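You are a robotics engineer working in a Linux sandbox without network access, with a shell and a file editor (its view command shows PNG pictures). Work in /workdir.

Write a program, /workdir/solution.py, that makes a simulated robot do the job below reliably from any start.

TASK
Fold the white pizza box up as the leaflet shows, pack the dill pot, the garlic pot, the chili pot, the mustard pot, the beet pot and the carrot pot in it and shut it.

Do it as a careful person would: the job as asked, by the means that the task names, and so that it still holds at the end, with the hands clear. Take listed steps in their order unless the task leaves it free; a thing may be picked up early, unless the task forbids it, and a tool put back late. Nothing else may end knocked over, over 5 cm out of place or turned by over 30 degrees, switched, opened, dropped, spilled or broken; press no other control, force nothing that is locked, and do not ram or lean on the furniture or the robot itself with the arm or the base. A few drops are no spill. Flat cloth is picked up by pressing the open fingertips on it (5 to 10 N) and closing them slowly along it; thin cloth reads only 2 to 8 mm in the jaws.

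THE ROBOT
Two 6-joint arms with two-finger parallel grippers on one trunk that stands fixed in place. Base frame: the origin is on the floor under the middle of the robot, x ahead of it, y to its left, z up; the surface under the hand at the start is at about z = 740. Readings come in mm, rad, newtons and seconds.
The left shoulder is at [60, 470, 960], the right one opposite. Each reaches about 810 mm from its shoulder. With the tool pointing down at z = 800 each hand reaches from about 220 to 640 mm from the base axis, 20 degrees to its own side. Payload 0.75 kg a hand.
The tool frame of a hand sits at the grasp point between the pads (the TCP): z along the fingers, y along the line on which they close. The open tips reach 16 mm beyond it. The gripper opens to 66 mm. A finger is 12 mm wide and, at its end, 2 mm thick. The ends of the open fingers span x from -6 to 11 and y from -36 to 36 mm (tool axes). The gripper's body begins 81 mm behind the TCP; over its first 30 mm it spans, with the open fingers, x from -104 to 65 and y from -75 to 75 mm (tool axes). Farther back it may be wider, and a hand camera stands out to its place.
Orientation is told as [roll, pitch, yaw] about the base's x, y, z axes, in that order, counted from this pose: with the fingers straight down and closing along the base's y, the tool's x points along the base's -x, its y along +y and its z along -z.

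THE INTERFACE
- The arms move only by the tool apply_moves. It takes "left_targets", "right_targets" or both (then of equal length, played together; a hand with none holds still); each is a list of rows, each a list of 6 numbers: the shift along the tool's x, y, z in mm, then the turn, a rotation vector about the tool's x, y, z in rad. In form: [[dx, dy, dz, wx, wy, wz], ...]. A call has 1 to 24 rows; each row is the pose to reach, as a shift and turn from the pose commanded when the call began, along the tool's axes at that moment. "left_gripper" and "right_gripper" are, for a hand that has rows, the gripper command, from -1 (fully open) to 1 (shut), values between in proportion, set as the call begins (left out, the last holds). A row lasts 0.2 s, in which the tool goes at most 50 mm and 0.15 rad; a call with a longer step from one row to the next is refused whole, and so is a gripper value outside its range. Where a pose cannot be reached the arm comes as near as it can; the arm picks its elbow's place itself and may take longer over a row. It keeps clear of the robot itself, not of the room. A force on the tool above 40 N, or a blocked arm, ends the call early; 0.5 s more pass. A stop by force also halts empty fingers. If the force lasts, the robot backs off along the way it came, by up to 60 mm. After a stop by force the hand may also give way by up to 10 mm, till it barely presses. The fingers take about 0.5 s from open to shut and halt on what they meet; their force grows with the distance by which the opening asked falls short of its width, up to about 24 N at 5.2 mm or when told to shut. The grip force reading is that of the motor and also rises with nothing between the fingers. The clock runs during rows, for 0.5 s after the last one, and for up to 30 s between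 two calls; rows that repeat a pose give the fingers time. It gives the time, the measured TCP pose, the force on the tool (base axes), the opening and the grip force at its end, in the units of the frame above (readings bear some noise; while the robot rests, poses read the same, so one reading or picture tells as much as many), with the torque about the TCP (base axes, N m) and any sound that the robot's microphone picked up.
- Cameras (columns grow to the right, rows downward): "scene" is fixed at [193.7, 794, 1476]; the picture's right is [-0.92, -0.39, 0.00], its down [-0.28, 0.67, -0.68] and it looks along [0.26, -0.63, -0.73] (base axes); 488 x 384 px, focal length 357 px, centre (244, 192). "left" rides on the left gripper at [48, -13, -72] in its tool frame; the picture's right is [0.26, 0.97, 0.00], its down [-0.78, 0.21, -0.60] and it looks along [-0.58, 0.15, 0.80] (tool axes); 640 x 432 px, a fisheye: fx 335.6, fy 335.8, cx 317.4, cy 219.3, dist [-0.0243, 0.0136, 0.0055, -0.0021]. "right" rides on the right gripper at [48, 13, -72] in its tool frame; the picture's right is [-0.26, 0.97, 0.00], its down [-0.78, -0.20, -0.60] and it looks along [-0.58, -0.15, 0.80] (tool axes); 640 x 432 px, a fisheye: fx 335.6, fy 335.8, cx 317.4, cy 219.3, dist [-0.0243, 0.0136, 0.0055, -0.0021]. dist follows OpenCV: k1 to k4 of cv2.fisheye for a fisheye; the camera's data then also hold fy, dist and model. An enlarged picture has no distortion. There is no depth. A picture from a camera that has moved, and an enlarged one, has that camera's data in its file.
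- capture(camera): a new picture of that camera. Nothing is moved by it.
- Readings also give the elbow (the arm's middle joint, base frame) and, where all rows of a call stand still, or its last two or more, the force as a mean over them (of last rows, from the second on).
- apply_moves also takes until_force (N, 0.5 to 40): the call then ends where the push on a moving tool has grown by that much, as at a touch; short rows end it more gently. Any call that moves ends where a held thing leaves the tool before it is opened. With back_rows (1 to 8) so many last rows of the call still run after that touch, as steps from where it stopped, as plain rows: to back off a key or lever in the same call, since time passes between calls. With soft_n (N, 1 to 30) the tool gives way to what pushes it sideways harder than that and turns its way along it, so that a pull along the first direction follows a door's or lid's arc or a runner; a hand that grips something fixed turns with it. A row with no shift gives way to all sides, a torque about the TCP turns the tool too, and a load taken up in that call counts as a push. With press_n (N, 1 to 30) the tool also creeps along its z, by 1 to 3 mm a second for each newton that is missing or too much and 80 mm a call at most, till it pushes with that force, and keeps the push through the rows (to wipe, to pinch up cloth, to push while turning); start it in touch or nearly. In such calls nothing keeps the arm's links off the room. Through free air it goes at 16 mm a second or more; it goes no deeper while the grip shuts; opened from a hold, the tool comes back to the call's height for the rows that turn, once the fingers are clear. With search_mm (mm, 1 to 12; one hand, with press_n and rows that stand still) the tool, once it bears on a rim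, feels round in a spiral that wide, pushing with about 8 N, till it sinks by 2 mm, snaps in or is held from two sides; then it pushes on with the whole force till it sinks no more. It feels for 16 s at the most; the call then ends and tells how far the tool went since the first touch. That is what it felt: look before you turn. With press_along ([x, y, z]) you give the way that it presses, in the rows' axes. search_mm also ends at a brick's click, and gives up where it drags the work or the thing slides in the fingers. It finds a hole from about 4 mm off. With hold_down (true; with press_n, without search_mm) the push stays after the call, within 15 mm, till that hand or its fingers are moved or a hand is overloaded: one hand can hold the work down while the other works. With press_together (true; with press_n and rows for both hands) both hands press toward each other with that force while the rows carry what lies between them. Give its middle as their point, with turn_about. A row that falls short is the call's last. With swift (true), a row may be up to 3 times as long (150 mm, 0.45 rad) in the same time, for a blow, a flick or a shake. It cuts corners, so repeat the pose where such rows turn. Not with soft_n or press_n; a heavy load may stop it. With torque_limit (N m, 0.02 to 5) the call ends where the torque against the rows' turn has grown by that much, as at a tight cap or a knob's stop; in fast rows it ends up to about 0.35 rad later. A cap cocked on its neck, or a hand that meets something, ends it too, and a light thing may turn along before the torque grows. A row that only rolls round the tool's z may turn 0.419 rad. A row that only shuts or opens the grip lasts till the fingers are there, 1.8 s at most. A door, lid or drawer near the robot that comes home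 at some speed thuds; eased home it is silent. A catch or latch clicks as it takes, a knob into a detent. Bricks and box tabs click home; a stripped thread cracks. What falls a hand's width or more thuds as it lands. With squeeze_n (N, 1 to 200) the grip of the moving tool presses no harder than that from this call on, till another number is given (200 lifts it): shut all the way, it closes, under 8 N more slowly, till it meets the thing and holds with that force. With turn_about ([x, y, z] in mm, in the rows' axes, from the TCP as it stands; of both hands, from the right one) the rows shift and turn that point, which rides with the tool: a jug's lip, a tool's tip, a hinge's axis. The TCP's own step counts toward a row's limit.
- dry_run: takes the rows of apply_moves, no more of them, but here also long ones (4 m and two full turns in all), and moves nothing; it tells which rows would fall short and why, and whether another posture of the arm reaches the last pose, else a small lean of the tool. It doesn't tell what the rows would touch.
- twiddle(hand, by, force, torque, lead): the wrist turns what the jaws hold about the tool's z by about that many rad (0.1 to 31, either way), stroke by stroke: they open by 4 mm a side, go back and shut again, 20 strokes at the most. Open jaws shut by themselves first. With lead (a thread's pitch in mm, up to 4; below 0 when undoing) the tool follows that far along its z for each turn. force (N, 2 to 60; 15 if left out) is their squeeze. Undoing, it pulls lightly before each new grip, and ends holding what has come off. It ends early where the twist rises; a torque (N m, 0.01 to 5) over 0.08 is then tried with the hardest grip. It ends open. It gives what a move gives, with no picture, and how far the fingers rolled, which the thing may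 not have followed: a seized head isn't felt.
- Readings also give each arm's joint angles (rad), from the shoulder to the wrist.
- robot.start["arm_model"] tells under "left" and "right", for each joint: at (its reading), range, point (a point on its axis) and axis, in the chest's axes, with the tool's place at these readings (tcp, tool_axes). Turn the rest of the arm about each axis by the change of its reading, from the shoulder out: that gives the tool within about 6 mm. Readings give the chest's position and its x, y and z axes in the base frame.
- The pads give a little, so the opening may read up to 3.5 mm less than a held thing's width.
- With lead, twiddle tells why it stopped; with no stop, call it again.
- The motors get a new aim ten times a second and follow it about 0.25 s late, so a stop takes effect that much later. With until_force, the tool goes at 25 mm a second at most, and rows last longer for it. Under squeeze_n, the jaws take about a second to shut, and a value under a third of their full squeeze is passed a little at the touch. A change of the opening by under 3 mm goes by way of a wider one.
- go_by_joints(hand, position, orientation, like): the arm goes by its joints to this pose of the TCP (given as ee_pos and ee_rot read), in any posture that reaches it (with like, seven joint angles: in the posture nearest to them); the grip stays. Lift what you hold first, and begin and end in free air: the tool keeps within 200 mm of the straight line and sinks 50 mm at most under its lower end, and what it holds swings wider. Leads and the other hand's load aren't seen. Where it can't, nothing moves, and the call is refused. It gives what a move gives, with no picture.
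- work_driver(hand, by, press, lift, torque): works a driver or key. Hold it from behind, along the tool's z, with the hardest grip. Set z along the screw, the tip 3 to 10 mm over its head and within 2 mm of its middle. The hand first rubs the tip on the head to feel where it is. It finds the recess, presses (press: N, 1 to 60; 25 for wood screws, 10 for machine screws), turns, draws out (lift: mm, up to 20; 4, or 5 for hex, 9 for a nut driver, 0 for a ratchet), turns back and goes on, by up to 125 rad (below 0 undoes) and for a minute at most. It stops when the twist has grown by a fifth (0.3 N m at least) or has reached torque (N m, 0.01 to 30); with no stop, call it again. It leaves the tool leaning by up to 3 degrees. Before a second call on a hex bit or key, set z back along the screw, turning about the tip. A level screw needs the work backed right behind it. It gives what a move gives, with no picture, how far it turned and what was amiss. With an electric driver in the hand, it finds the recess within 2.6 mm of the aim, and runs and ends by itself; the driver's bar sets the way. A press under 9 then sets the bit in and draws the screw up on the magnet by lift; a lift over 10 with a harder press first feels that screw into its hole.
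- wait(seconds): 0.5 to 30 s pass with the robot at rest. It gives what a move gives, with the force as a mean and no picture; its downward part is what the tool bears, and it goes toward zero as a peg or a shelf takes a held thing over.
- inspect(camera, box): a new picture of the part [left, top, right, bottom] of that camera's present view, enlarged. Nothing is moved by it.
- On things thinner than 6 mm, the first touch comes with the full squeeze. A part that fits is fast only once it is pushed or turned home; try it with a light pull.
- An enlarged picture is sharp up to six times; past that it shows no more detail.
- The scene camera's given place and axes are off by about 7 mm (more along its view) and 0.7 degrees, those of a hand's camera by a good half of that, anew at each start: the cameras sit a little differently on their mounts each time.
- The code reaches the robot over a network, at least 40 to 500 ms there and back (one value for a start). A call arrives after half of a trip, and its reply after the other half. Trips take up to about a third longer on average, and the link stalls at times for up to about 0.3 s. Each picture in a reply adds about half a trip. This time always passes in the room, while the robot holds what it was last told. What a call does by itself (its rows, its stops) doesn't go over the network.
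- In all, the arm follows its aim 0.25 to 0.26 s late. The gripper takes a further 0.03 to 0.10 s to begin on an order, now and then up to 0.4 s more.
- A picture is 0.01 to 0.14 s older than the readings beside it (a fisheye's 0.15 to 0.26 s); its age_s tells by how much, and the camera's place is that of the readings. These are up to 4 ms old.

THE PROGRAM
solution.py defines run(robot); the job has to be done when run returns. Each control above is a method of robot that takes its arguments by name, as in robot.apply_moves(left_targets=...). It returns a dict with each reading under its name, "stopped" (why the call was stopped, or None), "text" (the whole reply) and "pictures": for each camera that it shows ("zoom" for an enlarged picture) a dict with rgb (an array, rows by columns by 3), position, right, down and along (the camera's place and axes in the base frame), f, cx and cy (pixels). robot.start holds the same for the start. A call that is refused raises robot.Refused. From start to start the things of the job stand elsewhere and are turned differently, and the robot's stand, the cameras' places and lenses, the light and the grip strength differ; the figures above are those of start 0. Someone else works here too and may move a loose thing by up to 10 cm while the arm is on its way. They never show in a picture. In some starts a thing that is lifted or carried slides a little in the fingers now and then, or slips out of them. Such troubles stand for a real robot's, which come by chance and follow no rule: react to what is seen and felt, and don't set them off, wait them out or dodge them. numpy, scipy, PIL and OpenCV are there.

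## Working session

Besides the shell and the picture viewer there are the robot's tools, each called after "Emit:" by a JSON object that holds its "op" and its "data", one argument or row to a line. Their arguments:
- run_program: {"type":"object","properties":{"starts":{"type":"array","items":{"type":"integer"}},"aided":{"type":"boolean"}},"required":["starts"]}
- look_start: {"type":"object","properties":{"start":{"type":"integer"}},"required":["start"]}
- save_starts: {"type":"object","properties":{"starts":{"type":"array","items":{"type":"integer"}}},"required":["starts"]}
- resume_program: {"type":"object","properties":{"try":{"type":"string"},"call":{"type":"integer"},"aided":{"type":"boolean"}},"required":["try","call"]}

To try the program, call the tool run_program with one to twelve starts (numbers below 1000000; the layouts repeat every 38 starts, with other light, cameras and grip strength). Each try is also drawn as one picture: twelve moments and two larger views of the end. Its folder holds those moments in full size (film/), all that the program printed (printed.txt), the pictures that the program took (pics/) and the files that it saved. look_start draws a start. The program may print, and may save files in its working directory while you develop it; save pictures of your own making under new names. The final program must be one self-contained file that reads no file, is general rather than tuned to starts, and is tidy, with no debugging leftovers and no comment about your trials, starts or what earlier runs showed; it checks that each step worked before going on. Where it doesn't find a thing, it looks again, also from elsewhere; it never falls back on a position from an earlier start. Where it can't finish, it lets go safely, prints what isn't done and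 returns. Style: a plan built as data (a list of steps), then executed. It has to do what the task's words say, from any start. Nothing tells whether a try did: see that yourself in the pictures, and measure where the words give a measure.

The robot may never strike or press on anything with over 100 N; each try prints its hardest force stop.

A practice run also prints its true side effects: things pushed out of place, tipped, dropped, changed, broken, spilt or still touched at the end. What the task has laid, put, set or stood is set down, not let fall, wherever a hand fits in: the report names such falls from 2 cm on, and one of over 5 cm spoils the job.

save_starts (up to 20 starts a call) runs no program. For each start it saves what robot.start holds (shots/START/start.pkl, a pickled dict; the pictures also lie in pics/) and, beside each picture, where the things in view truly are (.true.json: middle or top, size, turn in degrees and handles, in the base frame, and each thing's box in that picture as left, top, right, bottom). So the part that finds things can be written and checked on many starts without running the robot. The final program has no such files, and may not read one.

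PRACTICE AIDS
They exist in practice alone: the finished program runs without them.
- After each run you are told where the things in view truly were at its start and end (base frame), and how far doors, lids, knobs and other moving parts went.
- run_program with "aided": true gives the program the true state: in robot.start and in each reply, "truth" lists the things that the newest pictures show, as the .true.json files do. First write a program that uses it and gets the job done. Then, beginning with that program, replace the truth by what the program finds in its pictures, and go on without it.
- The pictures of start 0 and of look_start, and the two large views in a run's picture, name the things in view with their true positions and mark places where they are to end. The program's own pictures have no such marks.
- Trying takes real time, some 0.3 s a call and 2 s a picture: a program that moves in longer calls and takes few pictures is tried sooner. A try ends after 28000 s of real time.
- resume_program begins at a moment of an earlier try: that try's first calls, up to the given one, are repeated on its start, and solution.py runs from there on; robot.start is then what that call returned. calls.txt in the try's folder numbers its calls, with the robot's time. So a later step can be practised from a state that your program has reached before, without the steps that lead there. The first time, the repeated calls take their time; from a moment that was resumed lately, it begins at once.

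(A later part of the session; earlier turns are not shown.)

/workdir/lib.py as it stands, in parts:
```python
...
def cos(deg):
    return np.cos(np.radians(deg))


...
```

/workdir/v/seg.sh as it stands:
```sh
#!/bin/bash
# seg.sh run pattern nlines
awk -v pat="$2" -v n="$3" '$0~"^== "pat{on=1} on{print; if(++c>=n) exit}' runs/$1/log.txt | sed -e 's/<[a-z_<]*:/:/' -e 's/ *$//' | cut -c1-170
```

```bash
cd /workdir; v/seg.sh 061_start41 "roll the inner" 420 | awk '/^== fold up the right lid/{exit} {print}' | grep -v "^[0-9]* \(swing\|rise\|to\|let_go\|leave\)" | grep "R -\|roll_front\|>>\|TRACK\|!!\|jaws: .* w [0-9]\{1,2\}/[1-9]" | cut -c1-175 | head -130
```

```text
829 jaws: l 324 257 23 w 2/32 F -3 3 1
836 TRACK 1 1.62 ok  [408.9 225.8] -5.6 fw=49 wt=24 iw=55 ls=84 lfe=75 lbe=87 rs=72 rfe=82 rbe=89 ERR [0.3 0.4] 0.1 wt+16 iw-16 lfe-7 0.1s
839 TRACK 1 2.29 ok ls,rs [408.6 225.6] -5.7 fw=49 wt=23 iw=54 ls=85 lfe=80 lbe=87 rs=72 rfe=82 rbe=90 ERR [-0.   0.2] 0.1 wt+14 iw-17 0.3s
857 TRACK 1 2.01 ok rs [393.9 232.8] -6.8 fw=50 wt=24 iw=55 ls=84 lfe=81 lbe=88 rs=81 rfe=82 rbe=91 ERR [-0.2  1.7] 0.0 wt+15 iw-16 0.2s
860 TRACK 1 2.34 ok fw,wt,iw [394.  231.8] -6.8 fw=51 wt=8 iw=71 ls=83 lfe=83 lbe=88 rs=81 rfe=83 rbe=90 ERR [0.2 0.8] 0.1  0.4s
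883 __init__: R -14 -112 59 w 0/22 F 4 -2 5 | 84 11 88 88 88 82 80 | 2 1 0
884 press: R -16 -112 58 w 0/22 F 5 -1 17 | 85 12 88 89 89 82 80 | 2 0 0
887 roll_front: A -58 -0 90 B 8 -1 90 ph -0 w 66/0 F -0 -0 -3 | 86 13 88 89 89 82 80 | 2 0 -0
888 roll_front: A -30 -1 89 B 18 -1 89 ph 0 w 48/0 F -3 -4 1 | 86 13 88 89 89 82 80 | 2 0 -0
889 roll_front: A -29 -0 51 B 15 -0 52 ph 0 w 44/0 F 1 -1 5 | 86 13 92 89 89 82 80 | 2 0 -0
890 roll_front: A -27 0 43 B 13 -0 44 ph 0 w 40/0 F 2 1 8 | 88 12 107 89 89 83 83 | 3 1 -0 2
894 press: A -20 0 10 B 3 0 10 ph 0 w 23/7 F 1 3 -1 | 90 36 125 90 90 87 87 | 2 -0 3 1 !! stopped in row 2 (left hand): the held thing left the tool;
897 press: A -8 0 17 B -0 0 17 ph 0 w 8/25 F 1 2 -1 | 91 57 122 90 90 88 88 | 0 0 -0 2 !! stopped in row 2 (left hand): the held thing left the tool;
899 jaws: A -12 1 12 B -4 1 12 ph 0 w 8/27 F -1 -2 2 | 91 58 122 90 90 88 88 | -4 -0 0 1
900 press: R -14 -114 54 w 0/22 F -6 2 17 | 90 59 120 90 90 88 88 | -4 -0 1 1
901 press: R -14 -114 54 w 0/22 F -6 1 23 | 90 60 120 90 90 88 88 | -4 -0 1 1
902 jaws: A -14 1 12 B -3 1 12 ph 0 w 11/12 F 2 2 0 | 90 70 107 90 90 88 88 | -4 -0 1 2
903 press: R -14 -114 53 w 0/22 F -5 1 30 | 90 70 107 90 90 88 88 | -4 -1 1 2
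904 jaws: A -14 1 12 B -3 1 12 ph 0 w 11/11 F 1 -1 2 | 90 70 108 90 90 88 88 | -4 -1 1 2
906 jaws: A -13 1 12 B -3 1 12 ph 0 w 10/13 F -1 0 2 | 90 70 108 90 90 88 88 | -3 -0 1 2
907 press: R -13 -115 53 w 0/22 F -3 1 14 | 90 72 108 90 90 88 88 | -4 -1 1 2
909 press: R -13 -114 53 w 0/22 F -2 -1 30 | 90 70 108 90 90 88 88 | -3 -1 1 2
910 press: R -13 -114 53 w 0/22 F -3 0 30 | 90 70 108 90 90 88 88 | -3 -1 1 1
912 press: R -13 -114 53 w 0/23 F -3 0 31 | 90 70 108 90 90 88 88 | -3 -1 1 1
913 jaws: A -13 1 11 B -3 1 11 ph 0 w 10/15 F 2 2 4 | 90 70 109 90 90 88 88 | -3 -1 1 1
914 jaws: A -13 1 11 B -3 1 11 ph 0 w 10/2 F 2 2 4 | 90 70 109 90 90 88 88 | -3 -1 1 1
921 roll_front: A -51 3 15 B 15 3 15 ph 1 w 66/0 F 3 5 -1 | 58 37 78 85 85 86 86 | -8 0 2
926 TRACK 1 1.61 ok fw,wt,iw [392.9 242.3] -4.3 fw=55 wt=34 iw=80 ls=84 lfe=90 lbe=88 rs=84 rfe=90 rbe=89 ERR [0. 0.] -0.2 lfe+6 rfe+7 0.3s
>> Not yet done: roll the inner wall over until its tabs click
932 TRACK 1 1.00 ok fw,wt,iw [393.6 242.5] -4.3 fw=57 wt=3 iw=56 ls=84 lfe=93 lbe=87 rs=84 rfe=92 rbe=90 ERR [1.  0.5] -0.1 fw+4 wt-34 iw-21 lfe+9 rfe+9 0.4s
938 jaws: l 305 250 25 w 2/33 F 1 -0 0
945 TRACK 1 1.34 ok  [412.6 225. ] -5.7 fw=56 wt=2 iw=55 ls=84 lfe=94 lbe=88 rs=84 rfe=94 rbe=90 ERR [0.  1.3] -0.0 fw+4 wt-35 iw-22 lfe+11 rfe+11 0.1s
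948 TRACK 1 1.44 ok ls,rs [414. 227.] -6.1 fw=60 wt=4 iw=57 ls=82 lfe=100 lbe=88 rs=83 rfe=97 rbe=91 ERR [1.1 3.4] -0.4 fw+7 wt-33 iw-20 lfe+17 rfe+14 0.6s
965 TRACK 1 1.26 ok ls [423.5 223.2] -5.6 fw=59 wt=4 iw=57 ls=83 lfe=99 lbe=87 rs=84 rfe=98 rbe=90 ERR [0.8 0.5] 0.1 fw+8 wt-33 iw-20 lfe+16 rfe+15 0.2s
969 TRACK 1 0.47 no fw,wt,iw [420.1 224.2] -5.6 fw=89 wt=82 iw=98 ls=85 lfe=102 lbe=87 rs=81 rfe=98 rbe=92 ERR [-2.5  1.4] 0.1 fw+37 wt+45 iw+21 lfe+19 rfe+15 0.4s
972 TRACK 2 2.41 ok fw,wt,iw [422.6 223.3] -5.7 fw=54 wt=29 iw=86 ls=84 lfe=99 lbe=87 rs=84 rfe=97 rbe=90 ERR [-0.1  0.6] 0.0 wt-8 iw+9 lfe+16 rfe+15 0.7s
990 __init__: R -14 -101 57 w 0/26 F 4 -2 3 | 78 37 72 88 88 83 83 | 1 1 0
991 press: R -15 -101 56 w 0/26 F 5 -2 17 | 78 43 64 88 89 83 83 | 1 1 0
993 roll_front: A -59 -0 90 B 7 -1 90 ph -0 w 66/0 F 1 -0 -2 | 78 45 62 88 88 84 84 | -1 1 1
994 roll_front: A -31 1 89 B 17 0 89 ph -0 w 48/0 F -2 -4 -0 | 78 46 62 88 88 84 84 | -1 1 1
995 roll_front: A -30 0 51 B 14 1 51 ph 0 w 44/1 F 0 -0 3 | 78 46 63 88 88 84 84 | -1 1 1
996 roll_front: A -28 1 45 B 12 1 46 ph 1 w 40/0 F 2 -1 10 | 81 34 84 88 88 86 86 | -1 1 1 1
1003 jaws: A -16 -4 4 B -6 -4 4 ph -1 w 10/27 F 0 -2 5 | 90 65 115 90 90 89 89 | -6 -2 7 5
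1004 press: R -16 -103 55 w 0/25 F -5 0 19 | 90 65 115 90 90 89 89 | -5 -1 7 5
1005 press: R -17 -103 54 w 0/26 F -6 2 25 | 90 65 115 90 90 89 89 | -5 -1 7 3
1006 jaws: A -13 -5 4 B -4 -5 4 ph -0 w 9/25 F -1 -1 4 | 90 66 114 90 90 89 89 | -4 -1 7 3
1007 press: R -16 -103 54 w 0/26 F -7 2 30 | 90 66 114 90 90 89 89 | -5 -2 7 3
1008 jaws: A -13 -5 4 B -3 -5 4 ph -0 w 9/25 F -0 -0 4 | 90 68 112 90 90 89 89 | -4 -2 7 3
1009 jaws: A -15 -5 4 B -2 -5 3 ph -1 w 14/3 F -2 -4 1 | 90 70 106 90 90 89 89 | -3 -2 6 3
1010 jaws: A -14 -5 3 B -2 -5 3 ph -1 w 12/14 F -2 -3 3 | 90 70 107 90 90 89 89 | -3 -2 6 3
1011 press: R -17 -104 54 w 0/26 F -0 -1 15 | 90 70 110 90 90 89 89 | -3 -2 6 2
1012 jaws: A -16 -5 3 B -1 -5 3 ph -1 w 15/5 F -1 -3 0 | 89 71 103 90 90 89 89 | -2 -2 6 1
1013 press: R -17 -104 53 w 0/25 F -2 0 24 | 89 71 103 90 90 89 89 | -2 -2 6 1
1014 press: R -17 -104 53 w 0/25 F -4 1 30 | 89 71 103 90 90 89 89 | -1 -2 6 1
1015 jaws: A -16 -5 3 B -1 -5 3 ph -1 w 15/5 F -1 -3 2 | 89 71 103 90 90 89 88 | -1 -2 6 1
1016 jaws: A -15 -5 2 B -1 -5 2 ph -1 w 14/14 F -1 -1 3 | 89 71 103 90 90 89 88 | -1 -2 6 1
1017 jaws: A -15 -5 3 B -1 -5 3 ph -1 w 14/13 F 0 -2 2 | 89 71 104 90 90 89 88 | -1 -2 6 1
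1018 jaws: A -15 -5 3 B -1 -5 3 ph -1 w 15/7 F -2 -2 1 | 89 71 104 90 90 89 88 | -1 -2 6 1
1025 roll_front: A -46 -1 11 B 20 -2 12 ph 1 w 66/0 F 3 4 -1 | 58 38 77 85 85 86 86 | -4 -1 8
1030 TRACK 1 1.30 ok fw,wt,iw [409.9 224.4] 2.6 fw=55 wt=33 iw=80 ls=84 lfe=90 lbe=87 rs=84 rfe=90 rbe=90 ERR [0.7 0.6] 0.0 wt-4 lfe+7 rfe+7 0.5s
>> Not yet done: roll the inner wall over until its tabs click
1036 TRACK 1 0.65 no fw,wt,iw [411.1 225. ] 2.7 fw=54 wt=3 iw=64 ls=83 lfe=90 lbe=88 rs=85 rfe=90 rbe=90 ERR [1.9 1.1] 0.1 wt-35 iw-13 lfe+7 rfe+7 0.4s
1039 TRACK 2 2.51 ok fw,wt,iw [410.7 224.7] 2.6 fw=55 wt=33 iw=82 ls=84 lfe=90 lbe=87 rs=84 rfe=90 rbe=90 ERR [1.5 0.8] -0.0 wt-4 iw+6 lfe+7 rfe+7 0.7s
1042 jaws: l 323 220 24 w 2/33 F 1 -1 5
1049 TRACK 1 1.62 ok  [412.8 226.7] -5.6 fw=54 wt=33 iw=81 ls=83 lfe=90 lbe=87 rs=84 rfe=90 rbe=90 ERR [0.3 1.3] -0.1 wt-5 iw+4 lfe+7 rfe+7 0.1s
1052 TRACK 1 2.23 ok ls,rs [412.7 226.6] -5.7 fw=55 wt=33 iw=81 ls=84 lfe=90 lbe=87 rs=84 rfe=90 rbe=90 ERR [0.2 1.1] -0.1 wt-4 iw+4 lfe+7 rfe+7 0.3s
1055 TRACK 1 1.88 ok fw,wt,iw [412.8 226.7] -5.7 fw=54 wt=33 iw=81 ls=84 lfe=90 lbe=87 rs=84 rfe=91 rbe=90 ERR [0.2 1.1] -0.1 wt-4 iw+4 lfe+7 rfe+7 0.3s
1071 __init__: R -14 -112 57 w 0/23 F 4 -1 2 | 78 37 71 88 88 84 83 | -0 -3 -0
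1072 press: R -15 -112 56 w 0/22 F 5 -2 16 | 78 43 64 88 89 84 83 | -0 -3 -0
1074 roll_front: A -59 0 91 B 7 0 91 ph -0 w 66/0 F -0 -0 -2 | 78 45 64 88 89 84 84 | -2 -2 1
1075 roll_front: A -31 1 90 B 16 1 90 ph -0 w 48/0 F -3 -4 -0 | 78 45 64 88 89 84 84 | -3 -2 0
1076 roll_front: A -30 -0 51 B 15 -0 51 ph -0 w 45/0 F -0 -0 4 | 78 45 64 88 89 84 84 | -3 -2 0
1077 roll_front: A -27 0 44 B 13 0 44 ph 1 w 39/0 F 2 -1 9 | 82 36 87 89 89 86 86 | -2 -2 0 2
1079 press: A -33 -6 20 B 1 -6 20 ph -0 w 34/1 F -2 -1 -0 | 87 46 102 89 89 89 88 | -3 -4 5  !! stopped in row 2 (left hand): the held thing left the tool;
1085 jaws: A -11 4 17 B -3 4 17 ph 0 w 8/30 F -3 -3 3 | 90 59 120 90 90 88 88 | -3 1 1
1086 press: R -13 -113 54 w 0/22 F -9 3 18 | 90 61 119 90 90 88 88 | -1 0 1 1
1087 press: R -12 -113 54 w 0/23 F -7 4 22 | 90 62 118 90 90 88 88 | -1 0 1 2
1088 jaws: A -11 3 17 B 2 3 17 ph 0 w 13/15 F 1 -1 1 | 89 72 102 90 90 88 88 | 1 -0 0 1
1089 press: R -11 -113 53 w 0/22 F -6 2 30 | 89 71 102 90 90 88 88 | 2 -0 0 2
1090 jaws: A -11 3 16 B 2 3 16 ph 0 w 13/14 F -1 -1 2 | 89 71 102 90 90 88 88 | 2 -0 0 2
1091 jaws: A -11 3 16 B 2 3 16 ph 0 w 14/3 F -1 1 4 | 89 71 102 90 90 88 88 | 2 -0 0 1
1092 jaws: A -11 3 16 B 2 3 16 ph 0 w 13/15 F 0 -2 2 | 89 71 103 90 90 88 88 | 2 -0 1 1
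1093 press: R -12 -113 54 w 0/22 F -1 0 14 | 90 70 110 90 90 88 88 | 1 -0 1 1
1094 jaws: A -12 3 16 B 3 3 16 ph 0 w 15/3 F -2 -1 1 | 89 73 99 90 90 88 88 | 3 -0 1
1095 press: R -12 -113 53 w 0/22 F 2 -1 24 | 89 72 100 90 90 88 88 | 2 -0 0
1096 press: R -12 -113 53 w 0/22 F -3 1 34 | 89 73 99 90 90 88 88 | 2 -0 0
1097 jaws: A -12 3 15 B 3 3 15 ph 0 w 15/3 F 1 2 4 | 89 73 99 90 90 88 88 | 2 -0 0
1098 jaws: A -11 3 15 B 2 3 15 ph 0 w 14/15 F -0 -2 2 | 89 73 99 90 90 88 88 | 2 -0 0
1099 jaws: A -11 3 15 B 3 3 15 ph 0 w 14/15 F 0 -1 2 | 89 73 100 90 90 88 88 | 3 -0 1
1100 jaws: A -11 3 15 B 2 3 15 ph 0 w 14/5 F 0 1 5 | 89 73 100 90 90 88 88 | 3 -0 1
1107 roll_front: A -46 7 22 B 20 7 23 ph 1 w 66/0 F 3 5 -2 | 58 38 77 85 85 86 86 | -3 1 1
1112 TRACK 1 2.01 ok fw,wt,iw [413.2 232.1] -4.3 fw=56 wt=34 iw=80 ls=84 lfe=90 lbe=87 rs=84 rfe=90 rbe=89 ERR [-0.   0.5] -0.1 wt-4 iw+4 lfe+6 rfe+6 0.3s
>> Not yet done: roll the inner wall over until its tabs click
1118 TRACK 1 0.76 no fw,wt,iw [414.  232.1] -4.2 fw=58 wt=3 iw=55 ls=84 lfe=90 lbe=87 rs=85 rfe=90 rbe=89 ERR [0.9 0.7] -0.0 fw+4 wt-36 iw-22 lfe+6 rfe+6 0.4s
1121 TRACK 2 2.39 ok fw,wt,iw [413.6 232.3] -4.3 fw=56 wt=34 iw=81 ls=84 lfe=93 lbe=87 rs=85 rfe=92 rbe=89 ERR [0.5 0.8] -0.1 wt-4 iw+4 lfe+9 rfe+8 0.8s
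1124 TRACK 1 2.32 ok ls,rs [413.3 232.2] -4.3 fw=56 wt=34 iw=80 ls=84 lfe=93 lbe=87 rs=85 rfe=92 rbe=90 ERR [0.1 0.8] -0.1 wt-4 iw+4 lfe+9 rfe+9 0.3s
1127 TRACK 1 2.32 ok fw,wt,iw [413.3 232.1] -4.3 fw=55 wt=36 iw=78 ls=84 lfe=93 lbe=87 rs=85 rfe=93 rbe=89 ERR [0.1 0.5] -0.1 lfe+9 rfe+9 0.3s
1146 __init__: R -13 -99 58 w 0/26 F 3 -1 2 | 78 38 72 88 88 84 83 | -1 -1 -0
1147 press: R -14 -99 56 w 0/26 F 4 -2 15 | 79 45 64 88 89 84 84 | -1 -1 0
1149 roll_front: A -60 1 92 B 7 1 92 ph -0 w 66/0 F 1 -1 -2 | 78 46 63 88 89 84 84 | -2 -2 0
1150 roll_front: A -30 1 90 B 18 1 90 ph 0 w 48/0 F -4 -4 -1 | 78 46 63 88 89 84 84 | -2 -2 0
1151 roll_front: A -29 -1 50 B 15 -1 51 ph 0 w 44/0 F -1 -0 4 | 78 47 64 88 89 84 85 | -2 -2 0
1152 roll_front: A -28 -1 42 B 12 -1 42 ph 1 w 40/0 F 2 -0 9 | 82 38 87 89 89 87 87 | -1 -1 0 2
1159 jaws: A -12 -3 5 B -3 -3 5 ph -0 w 9/30 F 2 0 4 | 90 68 112 90 90 89 89 | -3 -5 5 3
1160 press: R -16 -102 54 w 0/26 F -5 2 18 | 90 68 112 90 90 89 89 | -3 -5 5 2
1161 press: R -16 -102 54 w 0/26 F -8 2 26 | 90 68 112 90 90 89 89 | -3 -5 5 3
1162 jaws: A -14 -5 4 B -3 -4 3 ph -1 w 11/12 F -0 -2 1 | 90 70 109 90 90 89 89 | -3 -5 6 3
1163 press: R -16 -102 54 w 0/26 F -8 3 30 | 90 70 109 90 90 89 89 | -3 -5 6 2
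1164 jaws: A -14 -5 4 B -3 -4 3 ph -1 w 11/12 F -0 -2 0 | 90 70 109 90 90 89 89 | -3 -4 6 3
1165 jaws: A -14 -4 3 B -1 -5 3 ph -1 w 13/1 F 1 -0 1 | 90 70 109 90 90 89 89 | -3 -4 6 3
1166 jaws: A -13 -4 4 B -2 -4 4 ph -1 w 11/15 F -1 -2 1 | 90 70 109 90 90 89 89 | -3 -5 6 3
1167 press: R -15 -103 54 w 0/25 F -4 1 14 | 90 71 109 90 90 89 89 | -3 -5 6 3
1168 jaws: A -16 -4 3 B -1 -4 3 ph -1 w 14/1 F -2 -2 2 | 90 72 106 90 90 89 88 | -3 -5 6 2
1169 press: R -14 -102 53 w 0/26 F -6 2 20 | 90 81 98 90 90 89 89 | -3 -4 6 3 !! heard: click, click
1170 press: R -13 -102 51 w 0/26 F -2 -0 34 | 90 90 91 90 90 89 89 | -2 -5 6 4
1171 jaws: A -15 -5 3 B -1 -5 3 ph -1 w 14/1 F 0 -3 2 | 89 90 90 90 90 89 89 | -2 -5 6 4
1178 roll_front: A -26 -6 3 B 4 -6 3 ph 0 w 30/0 F 4 4 -1 | 89 89 90 90 90 89 89 | -4 -6 7
1182 TRACK 1 0.56 no fw,wt,iw [397.1 231.4] 3.0 fw=89 wt=82 iw=98 ls=87 lfe=90 lbe=87 rs=89 rfe=90 rbe=89 ERR [0.8 1. ] -0.1 wt-7 iw+8 0.2s
1185 TRACK 2 1.18 ok fw,wt,iw [396.8 230.9] 3.0 fw=90 wt=82 iw=98 ls=88 lfe=90 lbe=88 rs=89 rfe=90 rbe=90 ERR [0.4 0.4] -0.1 wt-7 iw+8 0.6s
```

```bash
cd /workdir; cat > v/roll.py <<'EOF'
import glob,re,sys,numpy as np
pat=re.compile(r'^(\d+) (\S+): (A|R) (.*?) w (\d+)/(\d+) F (\S+) (\S+) (\S+) \| (.*?) \| (.*?)(!!.*)?$')
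for r in sorted(sum((glob.glob(f'runs/{b}_start*') for b in sys.argv[1:]),[])):
    on=False; out=[]; F=0; started=False; Rx=Ry=0; Az=0
    for l in open(r+'/log.txt'):
        if l.startswith('=='): on='roll the' in l
        if not on: continue
        if l.startswith('>>'): out.append('\n    FAIL'); started=False
        m=pat.match(l.rstrip())
        if not m: continue
        a=[float(x) for x in m[10].split()]
        if m[3]=='R': F=float(m[9]); Rx,Ry=m[4].split()[:2]
        else: Az=m[4].split()[2]
        if m[2].startswith('jaws<roll') and not started and m[3]=='A': started=True; out.append(f'[R{Rx},{Ry} z{Az} s{a[5]:.0f},{a[6]:.0f}]')
        if started is True and (m[2].startswith('jaws<roll') or 'press<roll' in m[2]):
            x=47.9*np.cos(np.radians(a[0]))+6.8*np.cos(np.radians(a[0]+a[1]))+48*np.cos(np.radians(sum(a[:3])))
            x-=47.9*np.cos(np.radians(a[0]))*0
            out.append(f"{F:.0f}{'w'+m[5] if m[3]=='A' else ''}:{a[1]:.0f}/{-x:.0f}")
        if m[12] and 'click' in m[12]:
            out.append('CLICK'); started='done'
    print(r[5:],' '.join(out))
EOF
python v/roll.py 059 060 061
```

```text
059_start42 [R-16,-112 z11 s88,88] 18w8:58/6 18:59/7 27:60/6 27w12:70/10 31:70/7 31w10:70/7 31w13:70/7 31w9:72/6 15:72/6 15w14:72/7 25:82/8 CLICK
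059_start45 [R-16,-100 z12 s88,88] 16w8:58/7 23:59/7 23w9:64/6 25:67/6 32:82/6 CLICK
059_start47 [R-15,-99 z8 s88,88] 16w9:58/7 21:59/7 21w10:64/6 28:81/7 CLICK
059_start48 [R-17,-102 z13 s88,88] 17w8:58/7 17:59/7 24:60/6 24w9:69/6 28:82/8 CLICK
059_start52 [R-14,-111 z15 s88,88] 16w8:58/6 18:59/6 25:60/6 25w10:66/7 32:81/6 CLICK
059_start57 [R-17,-100 z11 s88,88] 15w9:58/7 20:59/6 22:59/7 22w9:66/7 1:69/7 13:67/6 13w9:67/6 26:68/6 29:81/6 CLICK
059_start64 [R-17,-113 z8 s88,88] 16w9:58/7 24:59/7 24w10:69/6 30:81/6 CLICK
059_start67 [R-18,-112 z12 s88,88] 16w8:58/6 14:59/6 24:59/7 24w9:68/6 29:70/6 29w12:84/6 CLICK 
    FAIL 
    FAIL [R-15,-113 z7 s89,89] 16w9:69/6 18:70/6 24:71/6 24w20:85/6 CLICK
059_start70 [R-16,-100 z16 s88,88] 16w8:58/6 17:59/6 23:59/7 23w12:70/11 31:70/9 31w11:70/9 31w13:70/9 31w10:70/8 15:72/6 15w14:72/8 22:81/8 CLICK
059_start72 
059_start73 [R-15,-101 z16 s89,89] 16w8:57/7 15:59/7 24:59/7 24w13:71/12 30:70/9 30w10:70/9 30w13:70/9 30w10:70/7 13:70/6 13w14:70/10 21:70/10 35:71/10 35w14:71/10 35w11:70/10 35w11:70/10 35w13:71/10 
    FAIL [R-15,-112 z6 s89,88] 16w8:64/6 17:66/6 24:66/7 24w16:74/13 30:73/14 30w15:73/13 30w15:72/13 30w15:72/13 15:72/6 15w14:70/8 26:70/8 32:70/8 32w14:70/8 32w10:70/8 32w11:86/6 CLICK
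059_start75 [R-17,-102 z13 s88,88] 17w8:57/7 18:59/6 24:60/6 24w10:69/8 28:73/6 28w10:82/8 CLICK 
    FAIL [R-16,-112 z9 s89,89] 17w8:66/6 19:68/6 25:68/6 25w11:70/10 31:70/10 31w11:70/10 31w13:71/9 31w10:70/9 13:71/6 13w14:75/7 27:82/7 CLICK
060_start43 [R-15,-114 z11 s88,88] 17w8:58/7 22:59/7 22w9:66/6 30:72/6 30w9:83/7 CLICK
060_start45 [R-17,-100 z15 s88,88] 15w8:57/7 21:59/6 21w9:64/7 26:75/6 36:85/6 CLICK
060_start46 [R-15,-98 z18 s88,88] 16w8:58/7 18:59/7 24:60/6 24w10:70/6 29:81/6 CLICK
060_start50 [R-15,-99 z9 s89,88] 14w8:58/7 17:60/6 23:60/7 23w8:70/6 28:84/7 CLICK
060_start51 [R-15,-114 z16 s89,89] 16w8:56/7 20:58/7 19:59/6 27:59/7 27w10:70/7 0:81/8 CLICK
060_start53 [R-16,-100 z6 s88,88] 17w33:1/33 
    FAIL [R-15,-112 z16 s88,88] 15w8:57/7 19:58/7 24:59/7 24w11:70/9 29:70/8 29w10:70/8 29w13:70/9 29w10:70/7 15:72/6 12:71/6 12w13:70/7 22:70/7 32:70/8 32w13:70/8 32w9:73/7 32w10:83/6 CLICK
060_start58 [R-17,-100 z8 s88,88] 16w9:58/7 21:59/7 21w9:68/6 29:80/7 CLICK
060_start59 [R-16,-100 z11 s88,88] 15w8:58/7 16:59/7 23:60/6 23w10:63/7 25:78/7 37:81/6 CLICK
060_start66 [R-17,-99 z13 s88,88] 16w9:58/7 22:59/7 22w10:66/6 29:67/6 29w10:68/6 29w13:82/8 CLICK
060_start69 [R-19,-110 z13 s88,88] 12w8:57/7 17:58/7 27:59/7 27w10:68/6 27:70/6 33:81/6 CLICK
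060_start72 [R-17,-101 z14 s88,88] 16w8:57/7 17:58/7 25:59/7 25w10:67/6 27:74/7 33:80/7 CLICK
060_start75 [R-16,-102 z19 s88,88] 15w8:57/7 14:59/6 29:60/6 23:60/6 23w10:69/6 25:72/6 34:81/6 CLICK
061_start38 [R-16,-101 z19 s88,88] 15w8:57/7 16:58/7 27:59/7 27w10:70/8 26:79/8 -1:82/8 CLICK
061_start39 [R-15,-100 z18 s88,88] 17w8:57/7 17:58/7 23:59/7 23w10:69/8 26:76/6 36:82/6 CLICK
061_start40 [R-16,-99 z14 s88,88] 16w9:58/7 19:59/7 24:60/6 24w10:69/7 31:80/7 CLICK
061_start41 [R-16,-112 z12 s88,88] 17w8:58/6 17:59/7 23:60/6 23w11:70/9 30:70/9 30w11:70/8 30w12:70/9 30w10:70/8 14:72/6 14w14:70/8 30:70/8 30:70/8 30w14:70/8 31:70/8 31w10:70/7 31w10:70/7 31w13:70/8 
    FAIL [R-15,-101 z4 s89,89] 17w10:65/6 19:65/6 25:65/6 25w9:66/6 30:66/6 30w9:68/6 30w14:70/10 30w12:70/9 15:70/6 15w15:71/11 24:71/11 30:71/11 30w15:71/11 30w14:71/11 30w14:71/11 30w15:71/11 
    FAIL [R-15,-112 z17 s88,88] 16w8:59/7 18:61/6 22:62/6 22w13:72/11 30:71/12 30w13:71/12 30w14:71/12 30w13:71/11 14:70/6 14w15:73/13 24:72/13 34:73/13 34w15:73/13 34w14:73/13 34w14:73/12 34w14:73/12 
    FAIL [R-14,-99 z5 s89,89] 15w9:68/6 18:68/6 26:68/6 26w11:70/7 30:70/7 30w11:70/7 30w13:70/7 30w11:70/7 14:71/6 14w14:72/8 20:81/8 CLICK
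061_start44 [R-16,-100 z10 s88,88] 17w9:58/7 19:59/6 25:59/7 25w10:69/6 35:72/6 29:74/7 29w9:75/7 29w13:83/8 CLICK
061_start45 [R-15,-99 z12 s89,89] 13w10:56/7 22:58/7 22w9:62/6 30:67/6 30w14:64/11 3:68/7 27:80/6 27w13:81/6 CLICK
061_start49 [R-13,-95 z8 s89,89] 16w8:57/7 22:59/7 22w9:66/6 26:78/7 35:83/7 CLICK
061_start53 [R-17,-99 z18 s88,88] 17w8:57/7 16:59/6 26:60/6 26w11:70/10 30:70/9 30w11:70/8 30w12:70/9 30w10:70/8 14:70/6 14w13:70/10 24:70/11 36:71/11 36w13:71/11 36w12:70/11 36w12:70/10 36w13:70/10 
    FAIL [R-16,-114 z14 s88,88] 16w8:59/7 21:60/6 21w10:70/9 29:70/8 29w10:70/8 29w13:70/8 29w10:70/7 15:72/6 15w14:73/7 24:82/7 CLICK
061_start54 [R-16,-99 z6 s89,89] 15w29:6/28 
    FAIL [R-16,-111 z5 s90,90] 18w35:0/34 
    FAIL [R-16,-112 z20 s90,90] 15w9:52/8 20:57/7 24:58/7 24w10:70/8 34:70/8 34w10:70/8 34w13:70/8 34w9:72/6 15:72/6 15w14:72/7 20:80/8 31:84/7 CLICK
061_start69 [R-15,-111 z17 s88,88] 16w8:58/7 20:58/7 25:59/7 25w11:70/8 30:70/8 30w11:70/8 30w15:70/8 30w11:70/7 14:72/6 14w14:72/8 20:79/8 32:83/6 CLICK
061_start72 [R-17,-100 z4 s88,88] 16w9:58/6 20:58/7 25:59/7 25w10:69/6 31:81/6 CLICK
061_start75 [R-17,-100 z15 s88,88] 16w8:58/6 17:59/6 25:59/7 25w10:70/7 1:65/7 22:70/8 22w10:70/8 26:70/8 31:70/8 31w13:70/8 31w10:70/8 18:70/6 13:70/6 13w14:69/8 20:70/7 33:70/8 33w14:70/8 33w10:70/7 33w10:70/7 33w13:70/8 
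    FAIL 
    FAIL [R-16,-99 z17 s88,88] 17w8:60/6 19:62/6 22:62/6 22w16:76/16 28:75/15 30:75/15 30w15:75/14 30w15:75/14 30w15:74/15 15:72/13 15w14:70/8 23:70/9 33:70/9 33w14:70/9 33w10:70/8 33w9:73/7 33w13:85/7 CLICK
```

```bash
cd /workdir; f(){ v/seg.sh $1 "roll the inner" 420 | awk '/^== fold up the right lid/{exit} {print}' | grep -v "^[0-9]* \(swing\|rise\|let_go\|leave\|jaws: .* w 6\)" | awk '/__init__: R/{on=1} /^>>/{print; on=0} /w 66\/0/&&/roll_front/&&c++>99{on=0} on{print}' | cut -c1-150 | head -$2; }; f 061_start54 52; echo; f 060_start53 18; echo; f 061_start72 18
```

```text
934 __init__: R -15 -100 60 w 0/25 F 3 -2 6 | 85 3 99 89 89 82 84 | -1 -2 -1
935 press: R -16 -99 60 w 0/25 F 3 -1 15 | 86 3 99 89 89 82 84 | -1 -2 -1
936 press: A -14 -1 3 B 28 -1 38 ph 40 w 54/0 F 1 2 8 | 86 3 99 89 89 82 84 | -1 -2 -1
937 press: A -14 -1 4 B 36 -2 45 ph 40 w 64/0 F 2 2 7 | 86 3 99 89 89 82 84 | -1 -2 -1
938 roll_front: A -58 -0 92 B 7 -1 92 ph -0 w 66/0 F 1 1 -2 | 86 3 99 89 89 82 84 | -1 -2 -1
939 roll_front: A -30 -1 90 B 18 -1 90 ph 0 w 47/0 F -2 -3 -0 | 87 3 99 89 89 82 84 | -1 -2 -1
940 roll_front: A -30 -1 49 B 14 -1 49 ph 0 w 44/0 F 1 -0 2 | 86 4 104 89 89 82 84 | -1 -2 -1
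941 roll_front: A -27 0 42 B 12 -0 42 ph 1 w 39/0 F 2 -0 8 | 88 5 118 89 89 84 84 | -1 -2 -1 2
942 press: A -40 -3 20 B 0 -3 19 ph -1 w 41/19 F 0 1 0 | 86 1 123 89 89 86 86 | -3 -2 -1 3
943 press: A -40 -3 19 B 0 -3 19 ph -0 w 40/30 F -1 -1 6 | 87 -1 126 89 89 86 86 | -3 -2 -1 4
944 press: A -33 -3 9 B -1 -3 9 ph -1 w 32/30 F -2 -3 -1 | 90 1 139 90 90 88 88 | -3 -1 -1 8
945 press: A -31 -2 6 B -1 -3 6 ph -1 w 30/30 F -2 -2 -0 | 90 6 138 90 90 88 88 | -2 -2 -1 9
946 press: A -30 -3 6 B -1 -3 5 ph -1 w 29/29 F -4 -5 4 | 90 6 139 90 90 88 88 | -2 -1 -1 8
947 press: A -30 -2 5 B -1 -2 5 ph -1 w 29/28 F -5 -6 5 | 90 6 139 90 90 89 89 | -2 -1 -1 8
948 jaws: A -30 -2 6 B -1 -2 5 ph -1 w 29/28 F -5 -4 5 | 90 6 139 90 90 89 89 | -2 -1 -1 8
>> Trouble (roll the inner wall over until its tabs click): the inner wall is not in the fingers
1000 __init__: R -15 -112 60 w 0/25 F 3 -1 4 | 83 2 97 88 89 82 84 | 0 -0 0
1001 press: R -16 -111 60 w 0/24 F 4 -1 18 | 85 3 98 89 89 82 84 | -0 -0 0
1002 press: A -19 -1 3 B 25 -1 40 ph 40 w 58/0 F 1 1 8 | 85 3 98 89 89 82 84 | -0 -0 0
1003 press: A -19 -1 4 B 31 -2 45 ph 40 w 65/0 F 2 2 8 | 85 3 98 89 89 82 84 | -0 -0 0
1004 roll_front: A -58 -1 92 B 8 -1 92 ph -0 w 66/0 F -1 1 -2 | 85 3 98 89 89 82 84 | -0 -0 0
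1005 roll_front: A -30 -0 90 B 17 -0 90 ph -0 w 48/0 F -2 -3 -0 | 85 3 98 89 89 82 84 | -0 -0 0
1006 roll_front: A -29 -0 50 B 15 -0 50 ph -0 w 44/0 F 0 2 1 | 85 4 103 89 89 82 84 | -0 -0 0
1007 roll_front: A -26 0 44 B 13 -0 44 ph 0 w 40/0 F 2 -1 10 | 86 4 114 89 89 84 84 | -0 -0 0 1
1008 press: A -44 -5 18 B 5 -5 17 ph -1 w 49/0 F 0 1 0 | 88 5 107 89 89 87 87 | 0 -1 1
1009 press: A -42 -4 16 B -0 -4 16 ph -1 w 41/32 F -4 -6 9 | 81 1 118 89 89 87 87 | -6 -0 0 1
1010 press: A -38 -3 13 B 1 -3 12 ph -1 w 40/32 F -5 -6 7 | 82 1 122 89 89 88 88 | -4 0 -0 2
1011 press: A -36 -2 9 B 2 -2 8 ph -1 w 37/32 F -6 -7 7 | 84 1 128 89 89 90 90 | -3 1 -1 4
1012 press: A -35 -2 8 B 2 -2 7 ph -1 w 37/30 F -6 -7 9 | 84 1 129 89 89 90 90 | -2 1 -1 4
1013 press: A -34 -2 7 B 2 -2 6 ph -1 w 36/27 F -6 -7 7 | 85 1 130 89 89 90 90 | -2 2 -1 4
1014 jaws: A -33 -2 5 B 1 -2 4 ph -1 w 35/29 F -5 -3 5 | 86 0 132 89 89 90 90 | -1 2 -1 4
>> Trouble (roll the inner wall over until its tabs click): the inner wall is not in the fingers
1051 __init__: R -16 -113 62 w 0/26 F 3 -1 4 | 84 2 94 88 89 82 84 | 0 -1 -0
1052 press: R -16 -112 60 w 0/26 F 3 -2 15 | 84 3 97 89 89 82 84 | 0 -1 -0
1053 press: A -14 0 4 B 28 0 39 ph 40 w 55/0 F 2 3 8 | 84 3 97 89 89 82 84 | 0 -1 -0
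1054 press: A -14 -1 4 B 36 -1 45 ph 40 w 65/0 F 2 3 8 | 84 3 97 89 89 82 84 | 0 -1 -0
1055 roll_front: A -59 -1 91 B 7 -1 91 ph 0 w 66/0 F 1 1 -2 | 85 3 97 89 89 82 84 | 0 -1 -0
1056 roll_front: A -31 0 89 B 17 0 89 ph -0 w 48/0 F -2 -3 -0 | 85 3 97 89 89 82 84 | 0 -1 -0
1057 roll_front: A -29 -1 50 B 15 -1 51 ph 0 w 44/0 F 0 -0 2 | 84 4 103 89 89 82 84 | 0 -1 -0
1058 roll_front: A -26 -1 44 B 13 -1 44 ph 0 w 40/0 F 2 -2 10 | 86 5 115 89 89 84 85 | 0 -1 -0 2
1059 press: A -31 -3 26 B 4 -3 26 ph -0 w 35/2 F 2 1 6 | 89 7 129 90 90 87 87 | 2 -1 0 2
1060 press: A -30 -4 18 B 1 -4 18 ph -0 w 32/1 F -1 0 2 | 90 10 134 90 90 88 88 | -0 -2 3  !! stopped in row 2 (left hand): the held thing left the to
1061 press: A -32 -0 23 B -2 -0 22 ph -0 w 30/3 F 1 2 -1 | 90 8 135 90 90 88 88 | -2 -1 1
1062 press: A -27 3 23 B -1 3 23 ph 0 w 26/1 F -4 -5 6 | 90 10 136 90 90 88 88 | -1 1 0
1063 press: A -25 3 22 B -1 3 22 ph 0 w 24/1 F -1 -1 1 | 90 16 134 90 90 88 88 | -1 1 1  !! stopped in row 2 (left hand): the held thing left the tool
1064 press: A -21 2 20 B 0 3 21 ph 1 w 22/2 F 2 1 4 | 90 22 132 90 90 89 89 | -1 1 0  !! stopped in row 2 (left hand): the held thing left the tool;
1065 press: A -22 3 21 B -0 3 21 ph 0 w 21/12 F -0 -1 5 | 90 19 135 90 90 89 89 | -0 0 0
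1066 press: A -18 3 20 B -1 3 20 ph 0 w 17/13 F -3 -4 7 | 90 30 131 90 90 89 89 | -1 1 0
1067 press: A -14 3 20 B -1 3 20 ph 0 w 13/19 F -0 -1 5 | 91 41 128 90 90 90 90 | -0 1 0
1068 jaws: A -10 3 20 B -1 3 20 ph 0 w 9/33 F 0 -0 5 | 91 52 125 90 90 90 90 | -1 1 0
1069 press: R -15 -114 57 w 0/26 F -4 2 20 | 91 57 122 90 90 90 90 | -1 1 0 1
1070 press: R -15 -114 56 w 0/26 F -5 2 24 | 91 58 121 90 90 90 90 | -1 0 1 1

923 __init__: R -15 -100 61 w 0/25 F 5 -1 7 | 85 2 94 89 89 84 78 | 1 -2 -0
924 press: R -16 -100 61 w 0/25 F 3 -0 17 | 85 2 95 89 90 84 79 | 1 -2 -0
925 press: A -13 -1 3 B 28 -2 38 ph 40 w 55/0 F 1 2 8 | 86 3 96 89 91 84 79 | 1 -2 -0
926 press: A -14 -1 3 B 36 -1 45 ph 40 w 65/0 F 1 1 7 | 86 3 96 89 91 84 80 | 1 -2 -0
927 roll_front: A -61 -2 91 B 5 -2 91 ph -0 w 66/0 F 1 0 -2 | 86 3 96 89 91 84 80 | 1 -2 -0
928 roll_front: A -33 1 89 B 14 1 89 ph -0 w 48/0 F -3 -4 0 | 86 3 96 89 91 84 80 | 1 -2 -0
929 roll_front: A -32 1 53 B 12 2 53 ph -0 w 44/1 F -1 -1 7 | 86 3 97 89 90 84 80 | 1 -2 -0
930 roll_front: A -29 2 44 B 11 2 44 ph 0 w 40/0 F 1 -1 8 | 87 4 112 89 89 84 83 | 1 -2 -0 1
931 press: A -41 -5 19 B 1 -5 19 ph -1 w 42/23 F -0 1 4 | 85 -0 116 89 89 86 84 | -2 -2 -1 2
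932 press: A -39 -4 18 B 2 -4 18 ph -0 w 42/30 F -1 -2 9 | 85 -1 118 89 89 86 85 | -2 -2 -1 3
933 press: A -36 -4 12 B 2 -5 11 ph -1 w 38/30 F -2 -4 2 | 87 -0 126 89 89 87 87 | -1 -2 -1 5
934 press: A -32 -4 6 B 1 -5 6 ph -1 w 33/28 F -3 -3 1 | 89 1 135 90 90 88 88 | -1 -2 -1 7
935 press: A -32 -4 6 B 1 -4 6 ph -1 w 33/27 F -4 -5 4 | 89 1 135 90 90 88 88 | -0 -1 -1 7
936 press: A -32 -4 6 B 1 -4 5 ph -1 w 33/27 F -6 -7 6 | 89 1 135 90 90 88 88 | 0 -1 -1 7
937 jaws: A -32 -3 6 B 1 -4 5 ph -1 w 33/27 F -5 -7 6 | 89 1 135 90 90 88 88 | 0 -1 -1 7
>> Trouble (roll the inner wall over until its tabs click): the inner wall is not in the fingers
1006 __init__: R -14 -112 62 w 0/22 F 4 -0 4 | 84 2 93 89 88 85 78 | 0 -1 -0
1007 press: R -15 -112 61 w 0/23 F 2 -1 15 | 85 3 96 89 89 85 79 | 0 -1 -0

986 __init__: R -16 -100 62 w 0/24 F 5 0 9 | 86 2 98 89 89 82 80 | -1 -3 -0
987 press: R -17 -100 62 w 0/24 F 4 -2 16 | 88 2 98 89 89 82 80 | -1 -3 -0
988 press: A -16 -4 4 B 27 -4 40 ph 40 w 56/0 F -1 -4 5 | 88 3 98 89 89 82 80 | -1 -3 -0
989 press: A -16 -4 4 B 34 -4 45 ph 40 w 66/0 F -3 -6 7 | 88 3 98 89 89 82 80 | -1 -3 -0
990 roll_front: A -58 2 94 B 7 1 94 ph -0 w 66/0 F 1 0 -1 | 88 3 98 89 89 82 80 | -1 -3 -0
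991 roll_front: A -31 0 91 B 17 0 90 ph -0 w 48/0 F -4 -4 0 | 88 3 98 89 89 82 80 | -1 -3 -0
992 roll_front: A -29 -0 50 B 16 -0 50 ph 0 w 44/0 F 0 -2 6 | 88 3 102 89 89 82 80 | -1 -3 -0
993 roll_front: A -26 -0 43 B 14 -0 43 ph 1 w 40/0 F 2 2 13 | 90 7 114 90 90 83 82 | 0 -3 -1 1
994 press: A -29 1 36 B 6 1 36 ph 1 w 35/0 F 0 1 19 | 90 13 115 90 90 83 83 | 1 -3 -1
995 press: A -30 1 28 B 3 1 28 ph 1 w 33/13 F 1 -1 18 | 90 18 116 90 90 84 84 | 1 -3 -1
996 press: A -24 2 25 B 4 2 25 ph 0 w 28/14 F -4 -6 17 | 89 27 117 90 90 85 85 | 2 -2 -1 1
997 press: A -18 2 20 B 4 2 21 ph 1 w 22/8 F -4 -4 16 | 90 39 117 90 90 86 86 | 2 -2 -0 1
998 press: A -12 1 13 B 5 1 13 ph 1 w 16/4 F 2 -0 8 | 90 47 122 90 90 87 87 | 3 -3 0 2
999 press: A -8 -0 11 B 1 0 11 ph 0 w 10/15 F 1 -0 6 | 91 55 123 90 90 88 88 | 0 -3 2 2
1000 jaws: A -12 -2 4 B -3 -2 4 ph -0 w 9/30 F 1 1 3 | 91 58 122 90 90 88 88 | -4 -4 4 3
1001 press: R -18 -101 59 w 0/24 F -4 1 20 | 91 58 121 90 90 88 88 | -4 -4 4 3
1002 press: R -18 -101 59 w 0/23 F -5 2 25 | 90 59 120 90 90 88 88 | -4 -4 4 3
1003 jaws: A -13 -2 3 B -3 -2 3 ph -1 w 10/5 F -0 0 2 | 90 69 111 90 90 88 88 | -5 -4 5 3
```

```bash
cd /workdir; g(){ grep -B$3 -m1 "$2" runs/$1/log.txt | sed -e 's/<[a-z_<]*:/:/' | cut -c1-190; echo; }; g 061_start75 "has missed" 9; g 061_start44 "has missed" 12; g 061_start69 "cannot reach" 12;  g 061_start45 "Not yet done" 40 | grep -v "swing\|jaws"
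```

```text
1151 roll_front: A -58 1 94 B 8 1 93 ph -0 w 66/0 F 1 2 -3 | 22 40 82 76 77 84 83 | -37 -1 -5  
1152 roll_front: A -31 0 90 B 17 1 90 ph -0 w 48/0 F -3 -4 1 | 22 40 82 76 77 84 83 | -37 -1 -5  
1153 roll_front: A -31 -0 50 B 13 -0 51 ph 0 w 44/0 F -1 -1 4 | 20 40 83 76 76 84 84 | -37 -1 -5  
1154 roll_front: A -23 -4 44 B 17 -4 45 ph 1 w 40/0 F 3 -3 17 | 7 39 82 76 72 84 90 | -37 -1 -6 7 
1155 press: R -3 -116 21 w 0/22 F 0 0 5 | 7 41 87 76 72 84 90 | -37 -1 -6 7 
1156 leave: R -9 -115 33 w 0/22 F -0 -0 -2 | 7 40 84 76 72 84 90 | -37 -1 -6 7 
1157 leave: R 24 -131 97 w 0/22 F -3 1 -2 | 7 40 82 76 72 84 90 | -37 -1 -6 7 
1158 swing: R 336 52 231 w 66/0 F -3 2 -0 | 7 40 82 76 72 84 90 | -37 -0 -6 7 
1159 swing: R 462 -81 260 w 66/0 F -1 3 0 | 6 40 82 76 72 84 90 | -37 -0 -6 6 
>> Trouble (roll the inner wall over until its tabs click): the right hand has missed the box

1654 TRACK 1 2.00 ok bw,l [408.5 200.5] -7.0 fw=92 wt=82 iw=98 bw=44 l=11 lf=74 ls=88 lfe=90 lbe=88 llw=93 rs=87 rfe=90 rbe=89 rlw=86 ERR [-2.5 -1.1] -0.3 wt-5 iw+6 0.7s
1655 swing: R -516 -82 248 w 0/26 F -1 2 -0 | 42 14 74 92 87 89 89 89 90 89 | 1 -3 0  
1656 swing: R -296 -15 212 w 0/26 F -3 1 2 | 42 14 74 92 87 89 89 89 90 89 | 1 -3 0  
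1657 swing: R -200 129 128 w 0/26 F -2 1 1 | 42 14 74 92 87 89 89 89 90 89 | 1 -3 0  
1658 to: R -170 111 65 w 0/25 F -3 -0 2 | 42 14 74 92 87 89 89 89 90 89 | 1 -3 0  
1659 __init__: R -167 115 54 w 0/26 F -1 1 1 | 42 14 74 92 87 89 89 89 90 89 | 1 -3 0  
1660 press: R -174 118 32 w 0/26 F 1 1 -0 | 42 14 74 92 87 90 89 89 90 89 | 2 -2 1  
1661 leave: R -173 116 34 w 0/25 F -2 1 -1 | 42 14 74 92 87 90 89 89 90 89 | 2 -3 2  
1662 leave: R -205 133 109 w 0/26 F 3 -1 -2 | 42 14 74 92 87 90 89 89 90 89 | 2 -3 2  
1663 swing: R -368 -61 216 w 66/0 F 3 -2 -2 | 42 14 74 92 87 90 89 89 90 89 | 2 -3 1  
1664 swing: R -567 -59 236 w 66/0 F 3 -2 -2 | 42 14 74 92 87 90 89 89 90 89 | 2 -3 1  
1665 swing: R -621 53 263 w 66/0 F 1 -2 1 | 42 14 74 92 87 90 89 89 90 89 | 2 -3 1  
>> Trouble (shut the lid): the right hand has missed the box

732 to: A -14 -2 6 B 51 -2 3 ph -3 w 66/0 F 3 1 -2 | 1 -1 | 1 1 0  
733 plant: A -14 -1 2 B 51 -1 -0 ph -2 w 66/0 F -5 -3 0 | 1 -1 | 1 1 0  
734 press: A -14 -1 2 B 52 -1 -1 ph -2 w 66/0 F -7 -5 6 | 1 -1 | 1 1 0  
735 press: A -12 -1 2 B 49 -0 -1 ph -2 w 62/8 F 3 0 12 | 1 -0 | 1 1 0  
736 stroke: A -16 -1 2 B 44 0 -1 ph -2 w 59/7 F 9 4 14 | 1 -0 | -4 2 1  
737 press: A -14 -1 2 B 41 -1 -1 ph -3 w 56/14 F 10 2 19 | 1 -0 | -6 1 0  
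738 press: A -19 -2 2 B 37 -1 5 ph 3 w 56/16 F 12 4 19 | 4 4 | -10 -0 0  
739 press: A -22 -2 2 B 31 -2 15 ph 13 w 55/14 F 12 5 20 | 9 10 | -13 -1 0  
740 press: A -25 -4 3 B 19 -3 22 ph 23 w 48/16 F 9 1 22 | 11 17 | -22 -2 1  
741 press: A -29 -2 4 B 8 -2 28 ph 34 w 44/8 F 10 6 20 | 6 31 | -31 -3 3  
742 press: A -29 -2 3 B 7 -2 28 ph 35 w 44/7 F 7 5 22 | 6 32 | -31 -3 3  !! left hand out of reach, : row 1 (row 1: joint 6 at its end (1 is at the shoulder); short by 4.0 mm and 0.035 rad)
743 wait: A -30 -2 3 B 6 -1 28 ph 35 w 44/7 F 9 5 20 | 5 33 | -32 -3 4  
>> Trouble (crease the inner wall): the left hand cannot reach there

1253 press: A -10 5 2 B 30 5 20 ph 24 w 44/12 F 7 -3 24 | 33 | -7 3 1  
1254 press: A -7 5 3 B 26 5 24 ph 34 w 39/9 F 8 -4 23 | 39 | -9 3 1  
1255 press: A -6 5 4 B 20 5 29 ph 44 w 36/10 F 6 5 27 | 48 | -10 5 1  
1256 wait: A -6 5 4 B 20 5 29 ph 44 w 36/9 F 5 5 28 | 48 | -11 3 1  
1257 press: A -6 5 4 B 21 5 30 ph 44 w 37/9 F -2 6 14 | 48 | -10 3 1  
1258 press: A -6 5 4 B 41 4 49 ph 44 w 65/0 F 0 -3 4 | 25 | -10 3 1  
1259 press: A -9 2 4 B 37 2 48 ph 44 w 63/0 F 3 5 10 | 25 | -13 -1 0  
1260 leave: A 1 2 57 B 66 2 57 ph 0 w 65/0 F -1 2 0 | 25 | -14 1 1  
1261 rise: A 1 0 73 B 66 1 73 ph -0 w 65/0 F 0 0 -3 | 25 | -14 1 1  
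1264 TRACK 1 1.26 ok lf [424.9 204.8] -5.1 fw=90 wt=82 iw=98 lf=23 ls=88 lfe=90 lbe=87 llw=92 rs=88 rfe=90 rbe=90 rlw=90 ERR [-0.4 -0.5] 0.1 wt-5 iw+6 0.4s
1266 to: A -11 0 8 B 48 0 5 ph -3 w 58/0 F -0 0 1 | 25 | 1 -0 -0  
1267 to: A -14 0 6 B 44 -0 4 ph -2 w 58/0 F 1 -1 -1 | 25 | 1 -0 -0  
1268 to: A -13 1 7 B 45 1 4 ph -3 w 58/0 F -0 1 -2 | 25 | 1 -0 -0  
1269 to: A -13 -0 8 B 45 -0 5 ph -3 w 58/0 F -1 1 -1 | 25 | 1 -0 -0  
1270 plant: A -12 -1 3 B 46 -0 1 ph -2 w 58/0 F -1 -0 1 | 25 | 1 -0 -0  
1271 press: A -12 0 2 B 46 0 -1 ph -2 w 59/1 F -0 1 12 | 25 | 1 -0 -0  
1272 press: A -12 -0 2 B 38 -0 -0 ph -2 w 50/6 F 0 2 11 | 25 | 1 -2 -0  
1273 stroke: A -11 0 2 B 38 -0 0 ph -3 w 50/5 F 5 -5 13 | 25 | 1 -0 -0  
1274 press: A -3 1 2 B 30 1 1 ph -2 w 33/11 F 8 -1 16 | 30 | -6 -1 -0  
1275 press: A -3 2 2 B 29 1 1 ph -2 w 33/6 F 2 -7 13 | 29 | -6 1 -0  
1276 press: A -1 2 3 B 29 1 2 ph -2 w 30/10 F 3 -7 14 | 32 | -6 1 -0  
1277 press: A -2 1 3 B 28 1 8 ph 8 w 30/10 F 1 -3 16 | 41 | -7 1 -0  
1278 press: A -1 1 4 B 27 1 8 ph 8 w 29/20 F 3 -4 16 | 43 | -7 1 -0  
1279 press: A -1 1 4 B 27 1 8 ph 8 w 29/20 F 4 -4 16 | 43 | -7 1 -0  
1280 press: A -1 1 4 B 27 1 8 ph 9 w 29/19 F 6 -5 16 | 43 | -7 1 -0  
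1281 press: A -2 2 4 B 26 2 9 ph 9 w 29/20 F 6 -4 18 | 43 | -7 2 0  
1282 press: A -3 2 4 B 22 2 16 ph 26 w 28/19 F 4 1 29 | 61 | -7 2 0  
1283 press: A -4 1 5 B 17 1 24 ph 43 w 28/19 F 1 12 34 | 78 | -7 2 0  
1284 wait: A -4 1 5 B 17 1 24 ph 43 w 28/19 F 2 11 35 | 78 | -7 2 0  
1285 press: A 2 1 13 B 18 1 14 ph 5 w 15/24 F 3 7 24 | 57 | -8 -0 -0  
1286 press: A -11 4 2 B 22 3 4 ph 4 w 33/1 F -4 6 10 | 43 | -12 4 1  
1287 press: A -11 3 2 B 39 2 5 ph 4 w 50/2 F -3 4 8 | 43 | -12 2 1  
1288 leave: A -3 1 7 B 47 1 10 ph 4 w 50/0 F 0 -0 -3 | 43 | -8 2 1  
1289 rise: A -2 -1 74 B 48 -1 77 ph 4 w 50/0 F -0 -0 -2 | 43 | -8 2 1  
1292 TRACK 1 1.32 ok lf [425.9 195.3] -4.7 fw=90 wt=82 iw=98 lf=40 ls=88 lfe=90 lbe=87 llw=92 rs=88 rfe=90 rbe=90 rlw=90 ERR [ 1.2 -1.5] -0.2 wt-5 iw+6 0.5s
>> Not yet done: fold up the lid flap
```

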